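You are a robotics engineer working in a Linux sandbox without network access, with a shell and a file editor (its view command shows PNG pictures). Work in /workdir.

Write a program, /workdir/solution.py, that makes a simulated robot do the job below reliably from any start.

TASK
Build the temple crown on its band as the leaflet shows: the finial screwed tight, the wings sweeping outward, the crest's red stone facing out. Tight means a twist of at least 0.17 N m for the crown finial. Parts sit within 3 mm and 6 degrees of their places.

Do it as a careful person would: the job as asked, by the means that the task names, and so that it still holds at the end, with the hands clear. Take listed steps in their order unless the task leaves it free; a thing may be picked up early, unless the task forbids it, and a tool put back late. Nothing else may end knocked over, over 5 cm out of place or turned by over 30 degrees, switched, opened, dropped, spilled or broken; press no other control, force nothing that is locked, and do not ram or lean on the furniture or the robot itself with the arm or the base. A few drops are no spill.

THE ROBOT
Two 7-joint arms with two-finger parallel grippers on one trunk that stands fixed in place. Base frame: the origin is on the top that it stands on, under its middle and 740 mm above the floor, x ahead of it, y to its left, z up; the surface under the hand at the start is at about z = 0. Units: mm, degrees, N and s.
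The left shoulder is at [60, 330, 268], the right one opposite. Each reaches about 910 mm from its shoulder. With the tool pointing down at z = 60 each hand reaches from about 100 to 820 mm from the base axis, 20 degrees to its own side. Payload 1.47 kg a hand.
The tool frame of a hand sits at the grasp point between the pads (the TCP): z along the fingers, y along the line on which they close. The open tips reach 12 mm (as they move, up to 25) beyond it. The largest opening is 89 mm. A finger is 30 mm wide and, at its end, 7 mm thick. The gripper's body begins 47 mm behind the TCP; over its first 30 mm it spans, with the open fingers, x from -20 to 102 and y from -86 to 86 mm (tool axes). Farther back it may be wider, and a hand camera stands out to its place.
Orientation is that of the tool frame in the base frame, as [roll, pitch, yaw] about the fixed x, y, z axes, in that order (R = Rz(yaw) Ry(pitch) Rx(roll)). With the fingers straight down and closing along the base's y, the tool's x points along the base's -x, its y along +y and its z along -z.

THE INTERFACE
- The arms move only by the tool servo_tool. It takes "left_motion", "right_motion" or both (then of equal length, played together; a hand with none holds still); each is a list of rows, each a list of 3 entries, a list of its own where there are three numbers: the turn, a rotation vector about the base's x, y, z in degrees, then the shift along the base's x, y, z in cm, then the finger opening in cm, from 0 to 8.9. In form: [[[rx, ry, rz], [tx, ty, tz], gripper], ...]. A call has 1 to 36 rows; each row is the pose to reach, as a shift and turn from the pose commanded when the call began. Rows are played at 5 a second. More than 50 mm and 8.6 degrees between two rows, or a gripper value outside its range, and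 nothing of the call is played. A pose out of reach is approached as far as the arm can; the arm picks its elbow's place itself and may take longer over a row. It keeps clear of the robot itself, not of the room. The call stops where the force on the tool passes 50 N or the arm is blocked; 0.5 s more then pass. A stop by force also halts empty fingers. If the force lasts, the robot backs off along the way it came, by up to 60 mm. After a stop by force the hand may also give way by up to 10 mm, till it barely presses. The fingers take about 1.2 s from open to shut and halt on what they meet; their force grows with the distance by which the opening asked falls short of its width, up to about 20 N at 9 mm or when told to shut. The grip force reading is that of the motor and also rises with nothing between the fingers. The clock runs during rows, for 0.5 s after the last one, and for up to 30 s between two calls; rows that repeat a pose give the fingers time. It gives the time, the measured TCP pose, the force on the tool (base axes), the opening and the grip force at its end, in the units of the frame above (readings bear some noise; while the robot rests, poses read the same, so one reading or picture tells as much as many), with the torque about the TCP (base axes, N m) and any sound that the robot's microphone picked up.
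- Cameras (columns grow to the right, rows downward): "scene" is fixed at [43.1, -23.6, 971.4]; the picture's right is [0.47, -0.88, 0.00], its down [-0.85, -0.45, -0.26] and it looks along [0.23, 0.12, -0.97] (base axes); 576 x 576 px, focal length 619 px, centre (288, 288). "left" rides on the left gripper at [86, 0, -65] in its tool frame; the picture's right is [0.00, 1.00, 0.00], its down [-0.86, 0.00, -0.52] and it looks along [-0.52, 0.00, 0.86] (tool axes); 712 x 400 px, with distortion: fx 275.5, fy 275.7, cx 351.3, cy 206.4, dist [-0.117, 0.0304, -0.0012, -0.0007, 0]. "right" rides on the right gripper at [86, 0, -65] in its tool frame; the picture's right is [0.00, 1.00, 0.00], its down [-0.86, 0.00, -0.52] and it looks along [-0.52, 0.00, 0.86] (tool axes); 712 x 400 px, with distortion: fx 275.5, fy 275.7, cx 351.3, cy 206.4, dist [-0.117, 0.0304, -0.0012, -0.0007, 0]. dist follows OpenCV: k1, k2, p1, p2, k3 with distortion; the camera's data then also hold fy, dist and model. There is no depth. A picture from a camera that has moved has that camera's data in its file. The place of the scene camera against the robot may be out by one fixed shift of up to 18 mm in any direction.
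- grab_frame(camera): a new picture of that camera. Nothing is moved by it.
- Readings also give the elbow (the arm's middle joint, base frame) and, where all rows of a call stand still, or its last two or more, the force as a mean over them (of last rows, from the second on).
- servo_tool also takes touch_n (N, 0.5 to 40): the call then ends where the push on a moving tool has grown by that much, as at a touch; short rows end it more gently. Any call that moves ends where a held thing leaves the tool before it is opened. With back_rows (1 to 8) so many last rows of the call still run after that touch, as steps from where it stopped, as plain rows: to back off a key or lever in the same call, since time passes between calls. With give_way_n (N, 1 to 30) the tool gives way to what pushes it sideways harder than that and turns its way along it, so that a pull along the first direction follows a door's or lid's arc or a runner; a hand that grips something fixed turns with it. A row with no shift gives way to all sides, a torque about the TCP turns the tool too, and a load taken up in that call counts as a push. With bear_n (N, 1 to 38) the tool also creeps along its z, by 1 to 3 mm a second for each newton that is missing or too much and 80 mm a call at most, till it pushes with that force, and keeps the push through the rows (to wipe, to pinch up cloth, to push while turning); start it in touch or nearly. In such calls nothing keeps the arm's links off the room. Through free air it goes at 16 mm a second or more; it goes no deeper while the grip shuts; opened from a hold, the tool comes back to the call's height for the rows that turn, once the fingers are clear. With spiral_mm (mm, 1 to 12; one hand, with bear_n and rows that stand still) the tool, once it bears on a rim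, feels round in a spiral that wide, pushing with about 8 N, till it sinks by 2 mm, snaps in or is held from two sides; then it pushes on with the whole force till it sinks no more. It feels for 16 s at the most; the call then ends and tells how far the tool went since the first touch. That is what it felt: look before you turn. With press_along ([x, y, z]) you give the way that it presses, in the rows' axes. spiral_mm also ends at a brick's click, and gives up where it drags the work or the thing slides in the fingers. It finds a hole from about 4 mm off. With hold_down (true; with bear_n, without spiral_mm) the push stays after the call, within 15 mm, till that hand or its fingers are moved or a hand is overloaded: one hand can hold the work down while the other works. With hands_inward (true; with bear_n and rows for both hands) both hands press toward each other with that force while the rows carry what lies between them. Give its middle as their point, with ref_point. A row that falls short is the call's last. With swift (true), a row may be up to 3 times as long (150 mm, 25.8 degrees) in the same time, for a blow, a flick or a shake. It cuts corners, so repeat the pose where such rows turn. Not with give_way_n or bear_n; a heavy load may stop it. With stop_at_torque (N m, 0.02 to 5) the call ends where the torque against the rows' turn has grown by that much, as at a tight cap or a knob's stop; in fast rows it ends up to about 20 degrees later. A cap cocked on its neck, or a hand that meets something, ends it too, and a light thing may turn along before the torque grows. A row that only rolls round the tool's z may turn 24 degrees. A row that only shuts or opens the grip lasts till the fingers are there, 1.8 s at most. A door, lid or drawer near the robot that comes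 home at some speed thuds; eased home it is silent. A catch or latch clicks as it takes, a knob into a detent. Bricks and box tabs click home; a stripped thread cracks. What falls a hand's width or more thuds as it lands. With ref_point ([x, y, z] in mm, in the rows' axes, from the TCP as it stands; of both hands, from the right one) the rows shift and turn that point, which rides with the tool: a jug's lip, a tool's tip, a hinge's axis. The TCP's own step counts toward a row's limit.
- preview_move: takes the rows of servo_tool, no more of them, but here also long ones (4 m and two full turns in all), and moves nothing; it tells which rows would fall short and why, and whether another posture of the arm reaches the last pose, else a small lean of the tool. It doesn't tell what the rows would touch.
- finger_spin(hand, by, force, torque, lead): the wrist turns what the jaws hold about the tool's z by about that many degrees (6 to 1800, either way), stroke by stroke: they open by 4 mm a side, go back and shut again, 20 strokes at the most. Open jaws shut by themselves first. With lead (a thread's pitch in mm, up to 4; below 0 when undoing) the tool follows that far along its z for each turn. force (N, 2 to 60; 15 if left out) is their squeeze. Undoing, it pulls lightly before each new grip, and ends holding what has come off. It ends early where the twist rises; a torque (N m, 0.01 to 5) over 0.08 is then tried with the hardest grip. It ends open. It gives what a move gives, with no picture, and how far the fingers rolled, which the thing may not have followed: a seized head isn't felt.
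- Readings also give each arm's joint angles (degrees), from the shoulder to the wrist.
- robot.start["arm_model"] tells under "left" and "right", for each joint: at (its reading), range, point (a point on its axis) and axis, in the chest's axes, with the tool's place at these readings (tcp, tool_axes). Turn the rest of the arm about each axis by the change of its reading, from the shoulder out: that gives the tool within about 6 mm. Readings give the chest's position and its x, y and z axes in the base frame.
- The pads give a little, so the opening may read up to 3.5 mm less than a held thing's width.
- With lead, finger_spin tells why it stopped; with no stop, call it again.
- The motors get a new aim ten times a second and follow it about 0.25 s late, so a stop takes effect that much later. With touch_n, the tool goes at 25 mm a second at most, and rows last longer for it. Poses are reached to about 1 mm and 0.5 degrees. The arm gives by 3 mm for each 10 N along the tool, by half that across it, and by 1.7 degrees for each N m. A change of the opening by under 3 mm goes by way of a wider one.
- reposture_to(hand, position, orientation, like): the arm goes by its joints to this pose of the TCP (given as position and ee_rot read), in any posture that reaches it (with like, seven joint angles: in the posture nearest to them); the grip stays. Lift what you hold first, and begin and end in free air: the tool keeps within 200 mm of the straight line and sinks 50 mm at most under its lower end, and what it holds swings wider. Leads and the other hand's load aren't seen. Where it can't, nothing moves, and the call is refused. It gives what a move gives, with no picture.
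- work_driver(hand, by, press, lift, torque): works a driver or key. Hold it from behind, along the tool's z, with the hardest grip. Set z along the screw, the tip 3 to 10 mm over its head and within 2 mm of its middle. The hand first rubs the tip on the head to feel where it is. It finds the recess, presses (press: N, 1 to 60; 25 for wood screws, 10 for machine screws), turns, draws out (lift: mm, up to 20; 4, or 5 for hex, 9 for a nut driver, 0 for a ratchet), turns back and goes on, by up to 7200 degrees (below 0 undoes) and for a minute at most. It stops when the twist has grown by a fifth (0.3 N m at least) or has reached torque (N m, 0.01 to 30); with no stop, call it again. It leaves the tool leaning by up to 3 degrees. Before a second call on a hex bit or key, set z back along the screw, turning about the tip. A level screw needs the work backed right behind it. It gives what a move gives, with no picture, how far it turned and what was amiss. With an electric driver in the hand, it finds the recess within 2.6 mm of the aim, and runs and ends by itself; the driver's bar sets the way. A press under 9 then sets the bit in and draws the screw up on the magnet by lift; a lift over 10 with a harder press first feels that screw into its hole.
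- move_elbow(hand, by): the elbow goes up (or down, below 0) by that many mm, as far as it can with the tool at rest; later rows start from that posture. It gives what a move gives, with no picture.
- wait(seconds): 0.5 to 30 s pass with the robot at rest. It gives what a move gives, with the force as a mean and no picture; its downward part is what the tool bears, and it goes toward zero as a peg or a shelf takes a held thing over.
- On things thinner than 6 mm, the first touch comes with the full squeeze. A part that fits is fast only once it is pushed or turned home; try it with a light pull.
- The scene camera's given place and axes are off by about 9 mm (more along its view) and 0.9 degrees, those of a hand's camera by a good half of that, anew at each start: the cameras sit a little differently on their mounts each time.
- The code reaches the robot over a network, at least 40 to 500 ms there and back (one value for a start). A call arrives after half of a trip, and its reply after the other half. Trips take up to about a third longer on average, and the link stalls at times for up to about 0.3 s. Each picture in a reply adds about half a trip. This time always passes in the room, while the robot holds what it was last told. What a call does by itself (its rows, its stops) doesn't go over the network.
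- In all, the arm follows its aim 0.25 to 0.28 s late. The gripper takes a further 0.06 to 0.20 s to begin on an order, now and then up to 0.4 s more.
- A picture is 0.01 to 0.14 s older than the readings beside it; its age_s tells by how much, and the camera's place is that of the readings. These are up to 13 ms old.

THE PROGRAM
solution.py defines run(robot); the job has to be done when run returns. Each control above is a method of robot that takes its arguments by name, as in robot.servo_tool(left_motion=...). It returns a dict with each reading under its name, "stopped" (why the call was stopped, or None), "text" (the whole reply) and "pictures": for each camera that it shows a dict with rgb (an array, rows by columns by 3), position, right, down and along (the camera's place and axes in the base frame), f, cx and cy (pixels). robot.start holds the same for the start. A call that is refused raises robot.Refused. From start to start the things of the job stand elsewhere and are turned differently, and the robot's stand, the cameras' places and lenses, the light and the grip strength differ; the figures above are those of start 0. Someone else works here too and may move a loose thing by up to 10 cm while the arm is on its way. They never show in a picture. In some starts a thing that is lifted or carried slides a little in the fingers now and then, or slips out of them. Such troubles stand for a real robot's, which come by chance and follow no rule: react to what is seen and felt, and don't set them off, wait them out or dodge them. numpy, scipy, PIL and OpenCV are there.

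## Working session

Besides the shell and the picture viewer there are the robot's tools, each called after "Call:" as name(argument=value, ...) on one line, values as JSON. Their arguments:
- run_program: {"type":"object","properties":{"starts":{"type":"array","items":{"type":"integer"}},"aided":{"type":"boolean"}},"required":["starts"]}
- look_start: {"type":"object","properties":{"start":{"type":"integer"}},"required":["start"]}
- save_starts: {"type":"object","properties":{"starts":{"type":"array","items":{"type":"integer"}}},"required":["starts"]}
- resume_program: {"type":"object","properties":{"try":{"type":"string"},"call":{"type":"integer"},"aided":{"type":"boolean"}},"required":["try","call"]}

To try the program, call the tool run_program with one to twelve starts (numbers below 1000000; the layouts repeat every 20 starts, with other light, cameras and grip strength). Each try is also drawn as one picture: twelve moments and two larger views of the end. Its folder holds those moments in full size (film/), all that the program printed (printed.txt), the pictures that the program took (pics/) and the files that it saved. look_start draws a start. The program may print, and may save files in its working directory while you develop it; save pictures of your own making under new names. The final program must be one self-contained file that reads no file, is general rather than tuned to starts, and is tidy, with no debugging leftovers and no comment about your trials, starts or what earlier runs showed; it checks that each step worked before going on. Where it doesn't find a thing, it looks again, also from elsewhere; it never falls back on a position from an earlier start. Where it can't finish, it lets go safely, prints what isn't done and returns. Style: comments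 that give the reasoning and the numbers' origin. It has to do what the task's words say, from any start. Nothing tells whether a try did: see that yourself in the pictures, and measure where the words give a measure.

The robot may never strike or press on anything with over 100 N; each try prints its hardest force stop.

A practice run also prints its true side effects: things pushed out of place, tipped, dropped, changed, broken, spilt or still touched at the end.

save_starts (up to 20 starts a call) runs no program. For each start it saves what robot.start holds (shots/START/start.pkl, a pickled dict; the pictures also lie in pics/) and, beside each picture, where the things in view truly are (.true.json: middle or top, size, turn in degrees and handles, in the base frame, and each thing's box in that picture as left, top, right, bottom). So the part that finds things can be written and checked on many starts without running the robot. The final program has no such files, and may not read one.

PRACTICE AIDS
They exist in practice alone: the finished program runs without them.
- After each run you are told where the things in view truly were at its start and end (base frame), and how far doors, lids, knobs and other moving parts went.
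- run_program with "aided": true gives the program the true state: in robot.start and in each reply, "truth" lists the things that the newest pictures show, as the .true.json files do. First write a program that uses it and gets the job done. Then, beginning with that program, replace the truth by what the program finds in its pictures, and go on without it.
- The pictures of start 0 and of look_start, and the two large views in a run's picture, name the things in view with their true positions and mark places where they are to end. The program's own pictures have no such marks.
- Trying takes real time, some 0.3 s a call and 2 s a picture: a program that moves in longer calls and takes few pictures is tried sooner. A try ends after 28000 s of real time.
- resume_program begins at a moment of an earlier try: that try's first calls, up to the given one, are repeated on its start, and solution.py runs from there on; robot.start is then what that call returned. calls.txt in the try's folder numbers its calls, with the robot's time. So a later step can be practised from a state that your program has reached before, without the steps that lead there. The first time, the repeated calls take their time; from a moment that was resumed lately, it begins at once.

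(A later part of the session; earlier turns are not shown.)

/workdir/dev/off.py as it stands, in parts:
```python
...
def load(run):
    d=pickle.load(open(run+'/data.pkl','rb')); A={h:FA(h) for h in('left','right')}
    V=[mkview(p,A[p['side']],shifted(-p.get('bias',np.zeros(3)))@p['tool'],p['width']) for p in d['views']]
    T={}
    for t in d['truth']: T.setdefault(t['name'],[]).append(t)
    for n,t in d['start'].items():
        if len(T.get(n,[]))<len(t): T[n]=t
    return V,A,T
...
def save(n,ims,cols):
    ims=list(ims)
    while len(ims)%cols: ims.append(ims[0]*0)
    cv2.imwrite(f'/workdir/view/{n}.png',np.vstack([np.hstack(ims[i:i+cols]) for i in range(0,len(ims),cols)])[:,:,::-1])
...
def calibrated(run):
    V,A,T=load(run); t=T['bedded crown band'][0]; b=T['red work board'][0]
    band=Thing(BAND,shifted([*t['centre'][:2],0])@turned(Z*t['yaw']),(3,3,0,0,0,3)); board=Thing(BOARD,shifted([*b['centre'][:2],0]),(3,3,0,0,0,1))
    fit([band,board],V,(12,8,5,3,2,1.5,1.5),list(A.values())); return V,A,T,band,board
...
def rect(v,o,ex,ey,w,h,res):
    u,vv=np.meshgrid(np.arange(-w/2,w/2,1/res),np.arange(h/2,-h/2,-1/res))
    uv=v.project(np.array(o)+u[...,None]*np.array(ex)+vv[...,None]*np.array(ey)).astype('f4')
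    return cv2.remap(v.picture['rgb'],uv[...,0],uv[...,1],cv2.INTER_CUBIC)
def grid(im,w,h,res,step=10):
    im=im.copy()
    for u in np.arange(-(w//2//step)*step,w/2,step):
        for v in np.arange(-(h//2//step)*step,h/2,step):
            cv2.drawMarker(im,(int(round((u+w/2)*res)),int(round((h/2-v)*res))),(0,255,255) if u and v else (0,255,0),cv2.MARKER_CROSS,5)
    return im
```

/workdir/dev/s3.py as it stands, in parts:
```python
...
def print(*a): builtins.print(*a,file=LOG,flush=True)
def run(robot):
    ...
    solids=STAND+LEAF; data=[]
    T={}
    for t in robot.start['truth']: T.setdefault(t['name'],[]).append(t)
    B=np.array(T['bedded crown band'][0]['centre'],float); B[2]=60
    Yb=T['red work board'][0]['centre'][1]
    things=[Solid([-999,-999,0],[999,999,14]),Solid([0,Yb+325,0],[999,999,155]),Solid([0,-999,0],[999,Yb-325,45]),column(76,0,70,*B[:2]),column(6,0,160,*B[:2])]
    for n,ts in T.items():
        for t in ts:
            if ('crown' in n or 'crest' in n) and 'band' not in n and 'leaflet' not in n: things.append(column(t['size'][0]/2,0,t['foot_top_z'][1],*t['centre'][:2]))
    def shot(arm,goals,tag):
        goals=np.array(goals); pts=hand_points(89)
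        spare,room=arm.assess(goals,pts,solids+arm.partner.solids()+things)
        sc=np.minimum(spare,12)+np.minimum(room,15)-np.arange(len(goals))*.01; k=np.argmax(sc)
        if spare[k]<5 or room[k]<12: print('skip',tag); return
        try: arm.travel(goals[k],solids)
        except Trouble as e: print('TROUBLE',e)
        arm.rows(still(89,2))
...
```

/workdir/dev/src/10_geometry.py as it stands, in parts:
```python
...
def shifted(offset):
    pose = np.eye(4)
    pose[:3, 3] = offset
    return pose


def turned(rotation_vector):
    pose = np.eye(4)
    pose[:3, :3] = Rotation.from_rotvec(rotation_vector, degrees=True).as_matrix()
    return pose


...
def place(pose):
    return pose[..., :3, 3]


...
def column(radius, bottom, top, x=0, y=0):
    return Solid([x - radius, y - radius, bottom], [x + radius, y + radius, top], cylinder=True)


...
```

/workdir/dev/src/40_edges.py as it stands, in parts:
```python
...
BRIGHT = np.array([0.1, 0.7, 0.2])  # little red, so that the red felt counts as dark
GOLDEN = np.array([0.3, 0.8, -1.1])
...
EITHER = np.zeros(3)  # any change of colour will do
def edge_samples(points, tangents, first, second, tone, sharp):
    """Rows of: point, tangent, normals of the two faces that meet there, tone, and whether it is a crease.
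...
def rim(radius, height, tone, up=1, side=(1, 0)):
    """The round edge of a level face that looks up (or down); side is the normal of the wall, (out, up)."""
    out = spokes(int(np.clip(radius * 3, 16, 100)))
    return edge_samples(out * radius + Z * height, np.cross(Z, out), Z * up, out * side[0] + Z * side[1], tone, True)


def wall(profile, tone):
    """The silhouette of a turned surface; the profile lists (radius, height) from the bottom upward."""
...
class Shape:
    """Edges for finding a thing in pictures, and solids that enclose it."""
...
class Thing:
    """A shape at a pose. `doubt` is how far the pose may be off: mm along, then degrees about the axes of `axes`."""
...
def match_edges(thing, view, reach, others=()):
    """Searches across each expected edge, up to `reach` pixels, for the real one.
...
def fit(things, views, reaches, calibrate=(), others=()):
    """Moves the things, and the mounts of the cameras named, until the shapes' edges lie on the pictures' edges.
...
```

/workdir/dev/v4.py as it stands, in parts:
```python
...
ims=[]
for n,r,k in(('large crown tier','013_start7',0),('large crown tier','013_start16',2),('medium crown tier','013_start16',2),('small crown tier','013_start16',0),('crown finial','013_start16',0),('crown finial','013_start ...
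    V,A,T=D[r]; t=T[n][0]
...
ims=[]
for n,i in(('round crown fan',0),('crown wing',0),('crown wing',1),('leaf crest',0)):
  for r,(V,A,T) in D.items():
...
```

View /workdir/view/a.png

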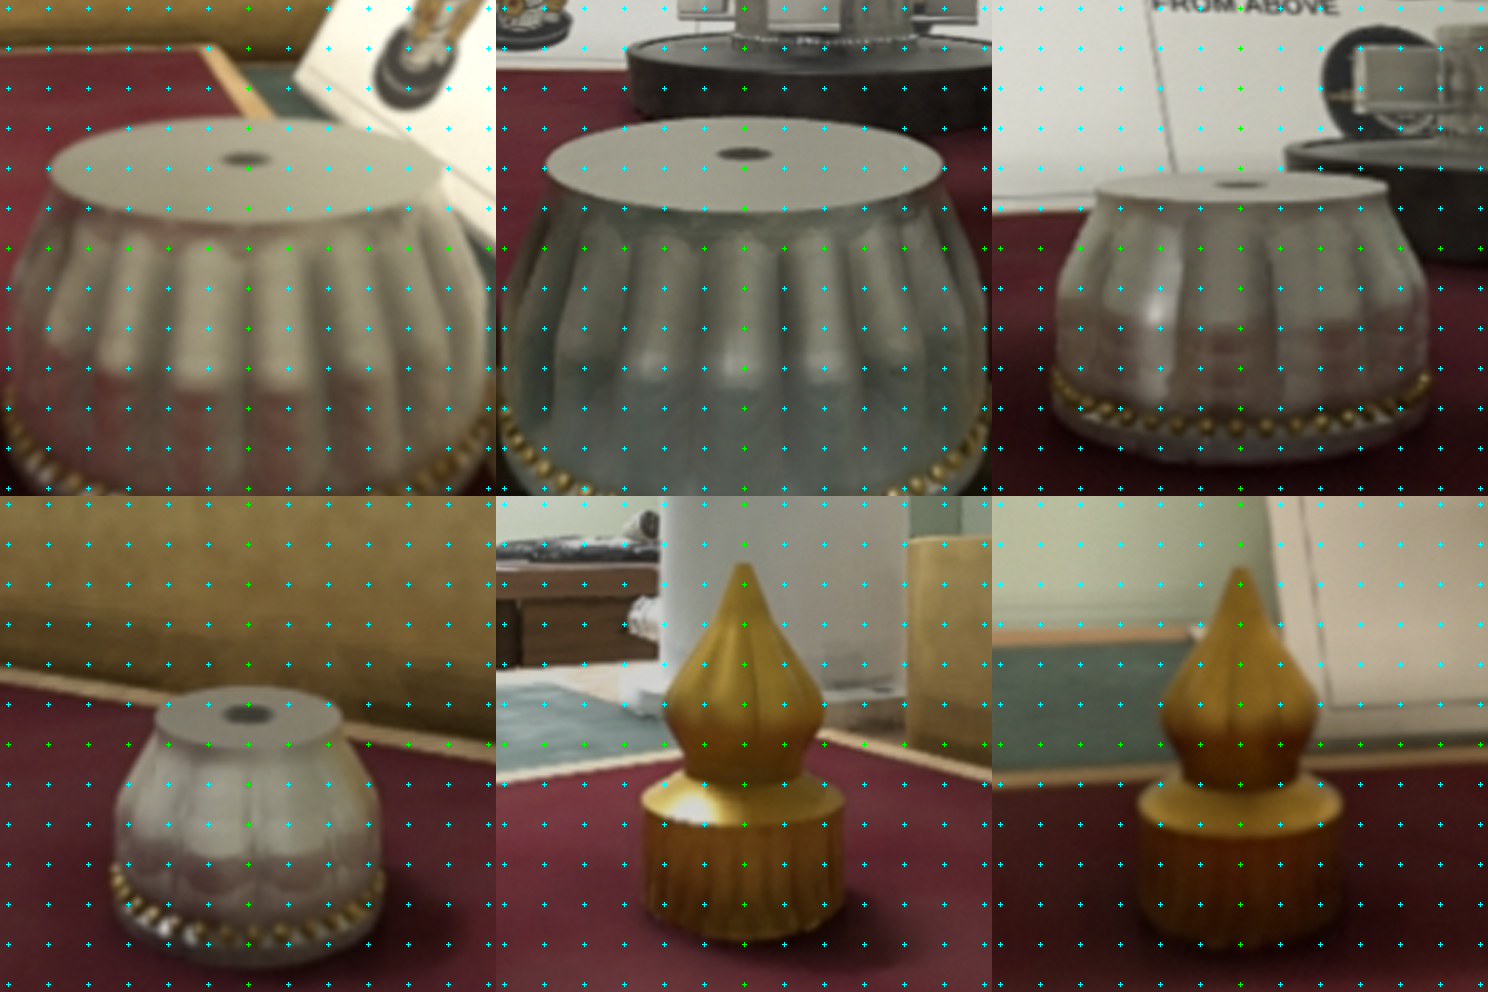

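View /workdir/view/b.png

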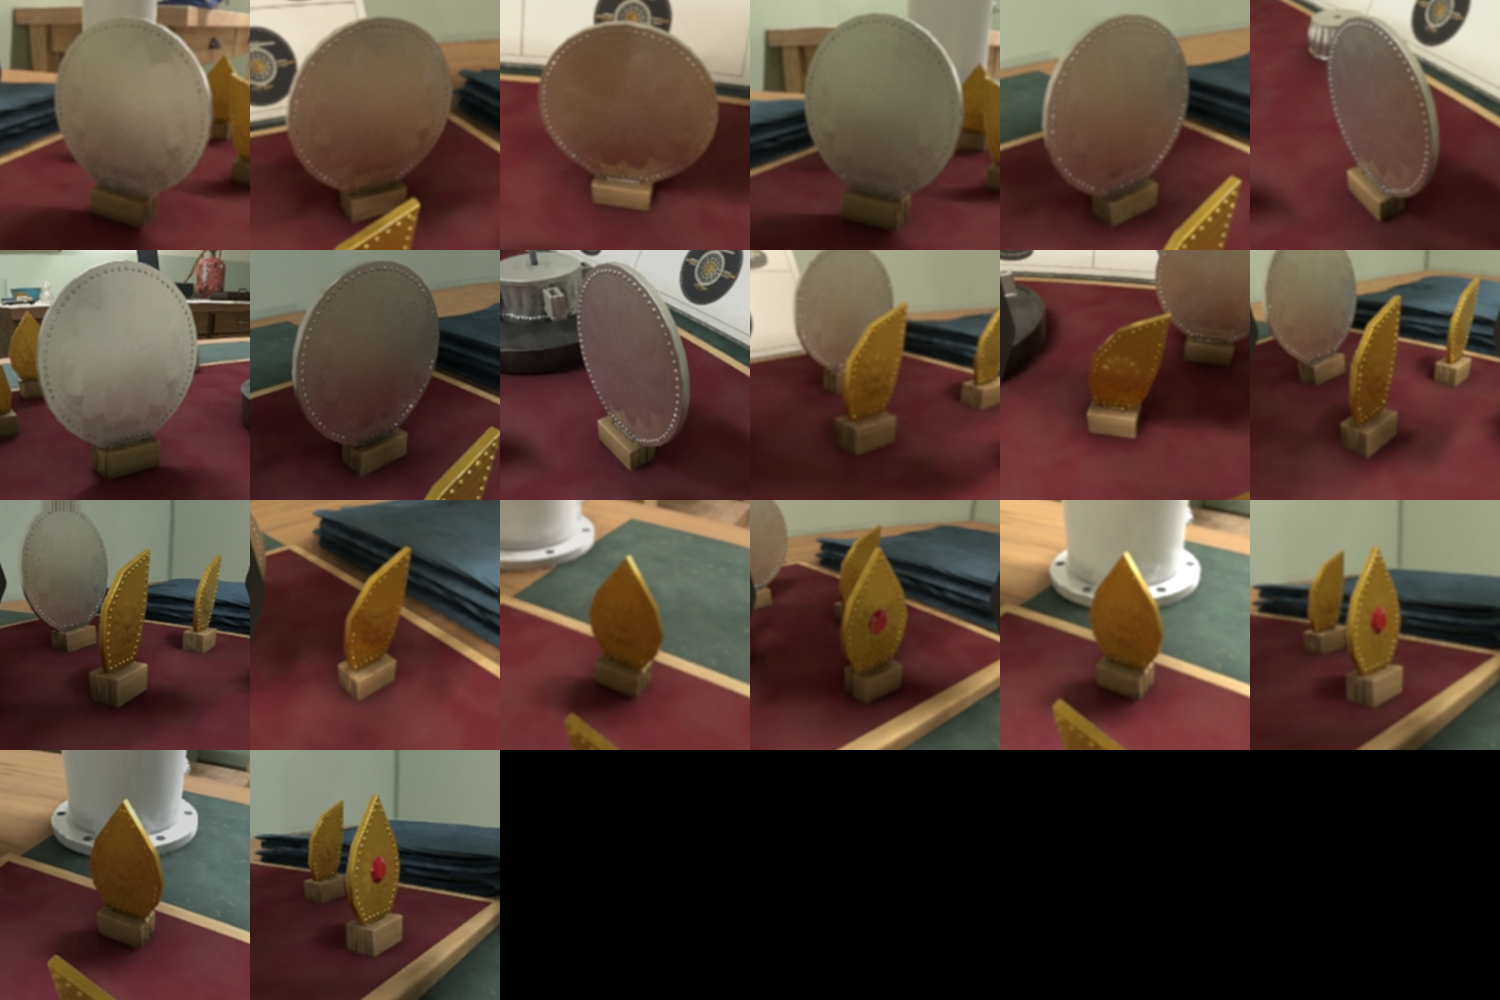

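```bash
cd /workdir; cat >> dev/off.py <<'E'

def cal13():
    D={}; C=pickle.load(open('/workdir/dev/cal13.pkl','rb'))
    for r in C:
        V,A,T=load('/workdir/runs/'+r)
        for h in A: A[h].mount_error=C[r][h]
        D[r]=V,A,T
    return D
E
cat > dev/v5.py <<'E'
exec(open('/workdir/dev/off.py').read())
D=cal13()
ims=[]
for n,i,r,k in(('crown wing',0,'013_start3',0),('crown wing',0,'013_start3',1),('crown wing',0,'013_start16',0),('leaf crest',0,'013_start3',0),('leaf crest',0,'013_start3',1),('leaf crest',0,'013_start16',0)):
    V,A,T=D[r]; t=T[n][i]
    v=[v for v in V if v.picture['tag']==n+str(i) and np.linalg.norm(place(v.camera)-t['centre'])<220][k]
    c=np.array([*t['centre'][:2],43.]); c[1]+=5.5*(n=='crown wing'); c[0]+=2*np.sign(place(v.camera)[0]-c[0])
    ims.append(grid(rect(v,c,-Y,Z,62,80,8),62,80,8,5))
save('a',ims,3)
E
python3 dev/v5.py
```

```text
(no output)
```

View /workdir/view/a.png

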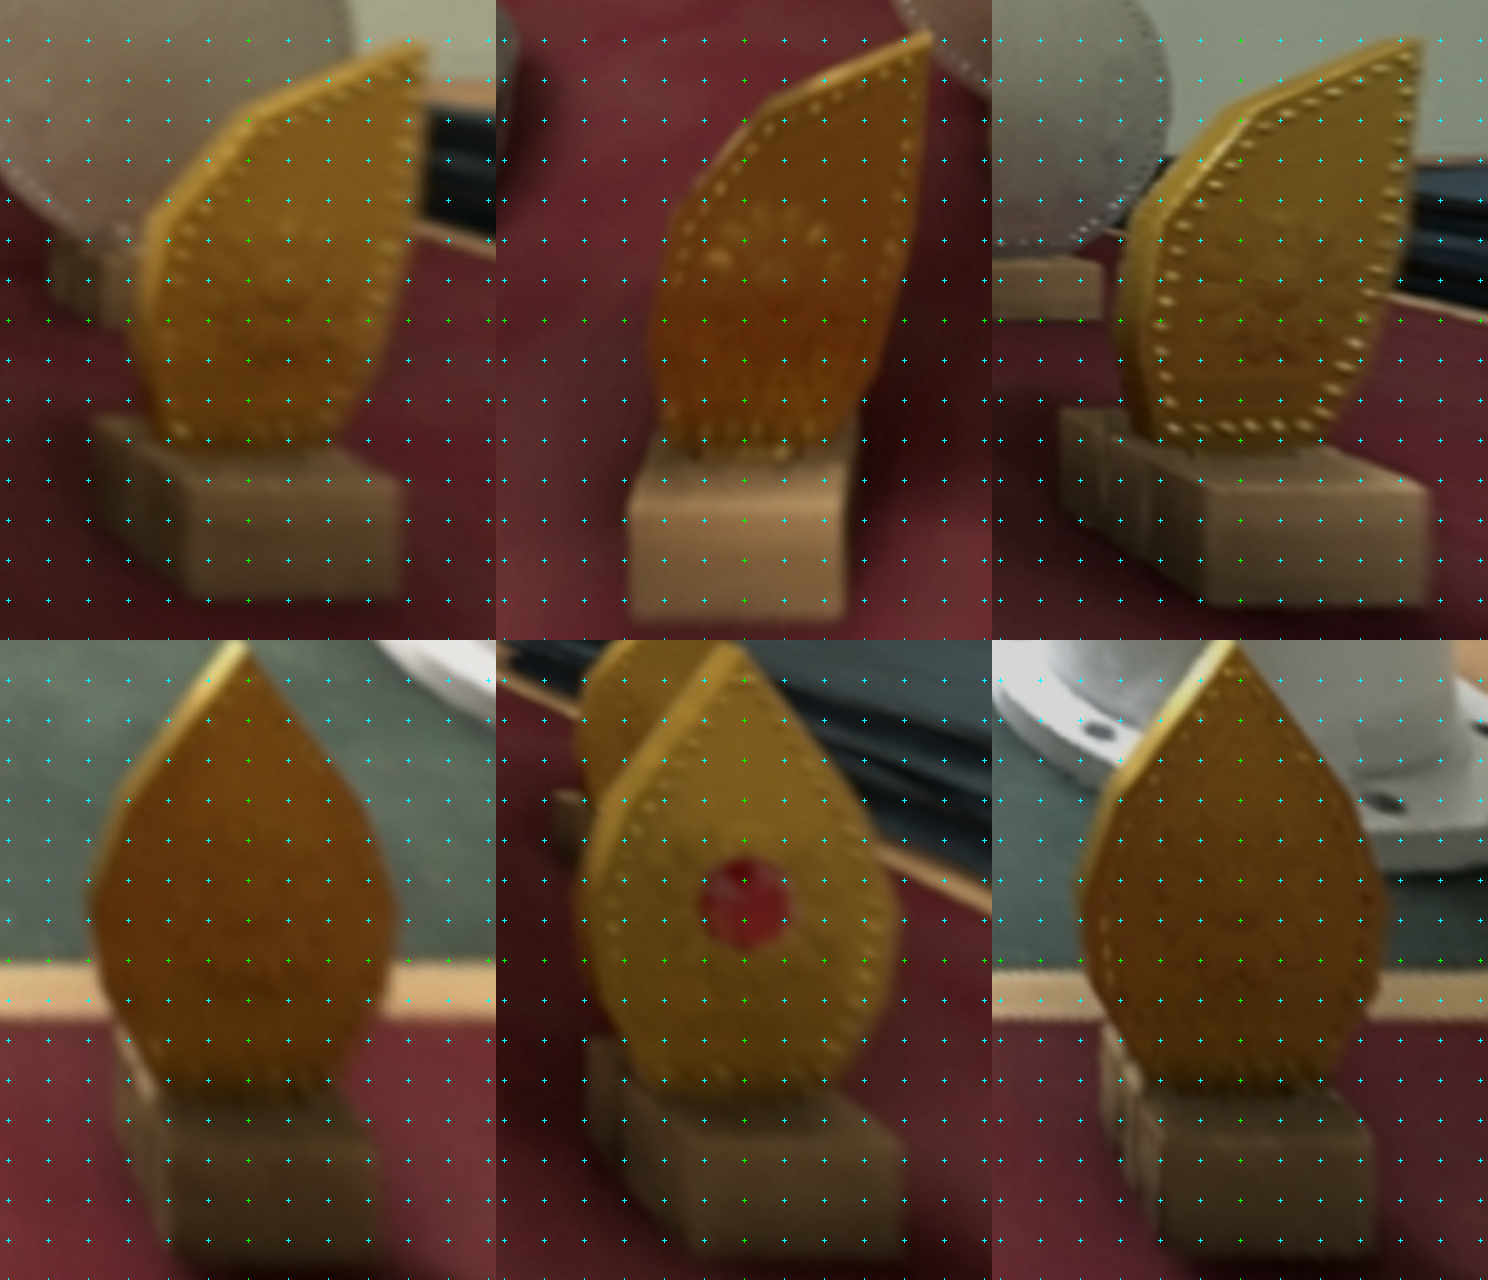

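```bash
cd /workdir; cat > dev/v6.py <<'E'
exec(open('/workdir/dev/off.py').read())
D=cal13()
def cutout(corners,tone):
    c=np.array([[u,0,v] for u,v in corners],float)
    return np.vstack([edge_samples(a+np.outer((np.arange(n)+.5)/n,b-a)+Y*2*s,b-a,Y*s,np.cross(Y,a-b),tone,False) for a,b in zip(c,c[1:]) for s in(1,-1) for n in[max(1,int(np.linalg.norm(b-a)/2))]])
def tier(h):
    def f(p):
        top,hole,hz,r0,r1,z1,r2,z2=p
        return Shape('t',[rim(top,h,BRIGHT,side=(1,.4)),rim(hole,h+hz,-BRIGHT),wall([(0,0),(r0,0),(r1,z1),(r2,z2),(top,h)],EITHER)],[])
    return f
def fin(p):
    r,h,rn,zn,rb,zb,r3,r4,rt,zt=p
    return Shape('f',[wall([(0,0),(r,0),(r,h),(rn,zn),(rb,zb),(r3,30),(r4,36),(rt,zt),(0,zt)],GOLDEN)],[column(r,0,h),column(rn,h,29)],True)
def wing(p): return Shape('w',[cutout([(p[0],14.5),p[1:3],p[3:5],p[5:7],p[7:9],p[9:11],p[11:13],(p[13],14.5)],GOLDEN)],[])
def crest(p):
    h=[(p[0],14.5),p[1:3],p[3:5],p[5:7]]
    return Shape('c',[cutout(h+[(0,p[7])]+[(-u,v) for u,v in h[::-1]],GOLDEN)],[])
def fan(p): return Shape('f',[cutout([(p[0]*np.sin(a),p[1]-p[0]*np.cos(a)) for a in np.radians(np.linspace(22,338,45))],EITHER)],[])
def job(n,f,p,plate=False):
    sets=[]
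    for r,(V,A,T) in D.items():
        for i,t in enumerate(T[n]):
            vs=[v for v in V if np.linalg.norm(place(v.camera)-t['centre'])<300]
            P=shifted([*t['centre'][:2],t['foot_top_z'][0]])
            if plate: P=shifted(Y*5.5*(n=='crown wing'))@P@turned(-Z*90)
            sets.append((Thing(f(p),P,(1,1,.3,2,2,2*plate)),vs,P,column(76,0,66,*T['bedded crown band'][0]['centre'][:2])))
    p=np.array(p,float)
    def sc(p,fitpose=False):
        s=f(p); tot=cnt=0
        for th,vs,P,b in sets:
            th.shape=s
            if fitpose: th.pose=P; fit([th],vs,(3,2,1.5),others=[b])
            for v in vs:
                _,rt,o,fm=match_edges(th,v,2.5,[b]); w=(200/np.linalg.norm(place(v.camera)-place(P)))**2
                tot+=w*np.sum(fm*np.exp(-o**2)); cnt+=w*len(o)
        return tot/cnt
    for step in(.6,.4,.3,.15):
        best=sc(p,True)
        for k in range(len(p)):
            for d in(step,-step):
                q=p.copy(); q[k]+=d; s=sc(q)
                if s>best: best,p=s,q; break
    print(n,p,'%.2f'%best,[(place(th.pose-P).round(1).tolist(),round(th.support,2)) for th,vs,P,b in sets],flush=True)
job('large crown tier',tier(31),[24,3.2,0,28,29.3,12,27,24])
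job('medium crown tier',tier(27),[18.2,3.2,0,22,23,12,21,21])
job('small crown tier',tier(23),[11.6,3.2,0,16,16.6,9,14.5,17])
job('crown finial',fin,[12.5,13,7.4,16.7,10,24,7,3.6,1.2,42.3])
job('crown wing',wing,[10,16,23,21.4,42,23.5,65,2,56,-9,43,-12,27,-10],True)
job('leaf crest',crest,[10.3,17.5,24,19.3,36,14.4,49.4,69.4],True)
job('round crown fan',fan,[41,53],True)
E
time python3 dev/v6.py
```

```text
large crown tier [24.    3.2   0.15 28.3  29.15 12.   26.25 24.45] 0.59 [([-0.1, 0.1, 0.1], np.float64(0.66)), ([0.0, 0.0, 0.2], np.float64(0.57)), ([-0.0, 0.0, 0.7], np.float64(0.53))]
medium crown tier [18.05  3.2   0.15 22.   23.   12.45 20.4  20.75] 0.60 [([-0.5, -0.2, 0.0], np.float64(0.63)), ([-0.5, -0.3, 0.2], np.float64(0.59)), ([0.0, -0.1, 0.6], np.float64(0.6))]
small crown tier [11.6   3.2   0.   15.55 16.6  10.45 13.9  17.6 ] 0.68 [([-0.3, -0.1, -0.1], np.float64(0.72)), ([0.0, 0.1, 0.2], np.float64(0.71)), ([-0.2, 0.6, 0.3], np.float64(0.64))]
crown finial [12.05 12.9   7.1  16.85 10.   25.15  7.    3.15  0.45 42.  ] 0.63 [([-0.1, 0.1, -0.0], np.float64(0.52)), ([-0.5, 0.5, -0.0], np.float64(0.62)), ([0.6, -0.5, 0.5], np.float64(0.64))]
crown wing [ 10.4   16.6   23.75  20.55  43.15  23.5   64.7    1.85  56.    -8.85  43.65 -11.6   28.3  -10.3 ] 0.16 [([0.0, -0.2, -0.1], np.float64(0.11)), ([-0.1, -0.2, -0.0], np.float64(0.13)), ([-0.1, 0.3, -0.0], np.float64(0.16)), ([-0.4, 0.2, -0.0], np.float64(0.17)), ([-0.3, 0.1, -0.0], np.float64(0.21)), ([0.2, -0.1, 0.0], np.float64(0.2))]
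leaf crest [10.   17.9  23.25 19.15 36.75 14.4  49.55 68.8 ] 0.15 [([-0.1, -0.0, 0.0], np.float64(0.07)), ([-0.1, -0.2, -0.0], np.float64(0.23)), ([0.1, 0.2, 0.0], np.float64(0.19))]
round crown fan [41.15 52.85] 0.41 [([-0.5, -0.0, -0.1], np.float64(0.36)), ([-0.0, 0.0, -0.1], np.float64(0.45)), ([-0.3, 0.0, 0.5], np.float64(0.44))]
real	0m39.176s
user	0m34.142s
sys	0m4.178s
```

```bash
cd /workdir; sed -i 's/np.cross(Y,a-b)/np.cross(Y,b-a)/; s/^job(.\(large\|medium\|small\|crown finial\)/#&/' dev/v6.py; time python3 dev/v6.py | sed 's/np.float64//g'
```

```text
crown wing [  9.95  16.    23.2   20.8   41.95  22.95  64.45   3.    56.    -9.    41.95 -12.    26.75  -8.7 ] 0.70 [([-0.0, -0.0, -0.0], (0.67)), ([-0.0, -0.1, -0.0], (0.63)), ([-0.1, -0.1, -0.3], (0.73)), ([0.0, 0.1, -0.2], (0.63)), ([-0.2, 0.0, 0.1], (0.65)), ([-0.1, -0.0, -0.1], (0.64))]
leaf crest [ 9.9  16.75 24.   19.15 35.55 14.4  49.25 68.5 ] 0.68 [([-0.1, 0.1, -0.1], (0.71)), ([0.0, -0.2, -0.4], (0.68)), ([-0.2, 0.2, 0.1], (0.61))]
round crown fan [40.7  53.15] 0.65 [([-0.1, 0.0, -0.1], (0.65)), ([0.2, 0.0, -0.0], (0.63)), ([0.1, 0.1, 0.4], (0.66))]
real	0m17.777s
user	0m16.944s
sys	0m0.500s
```

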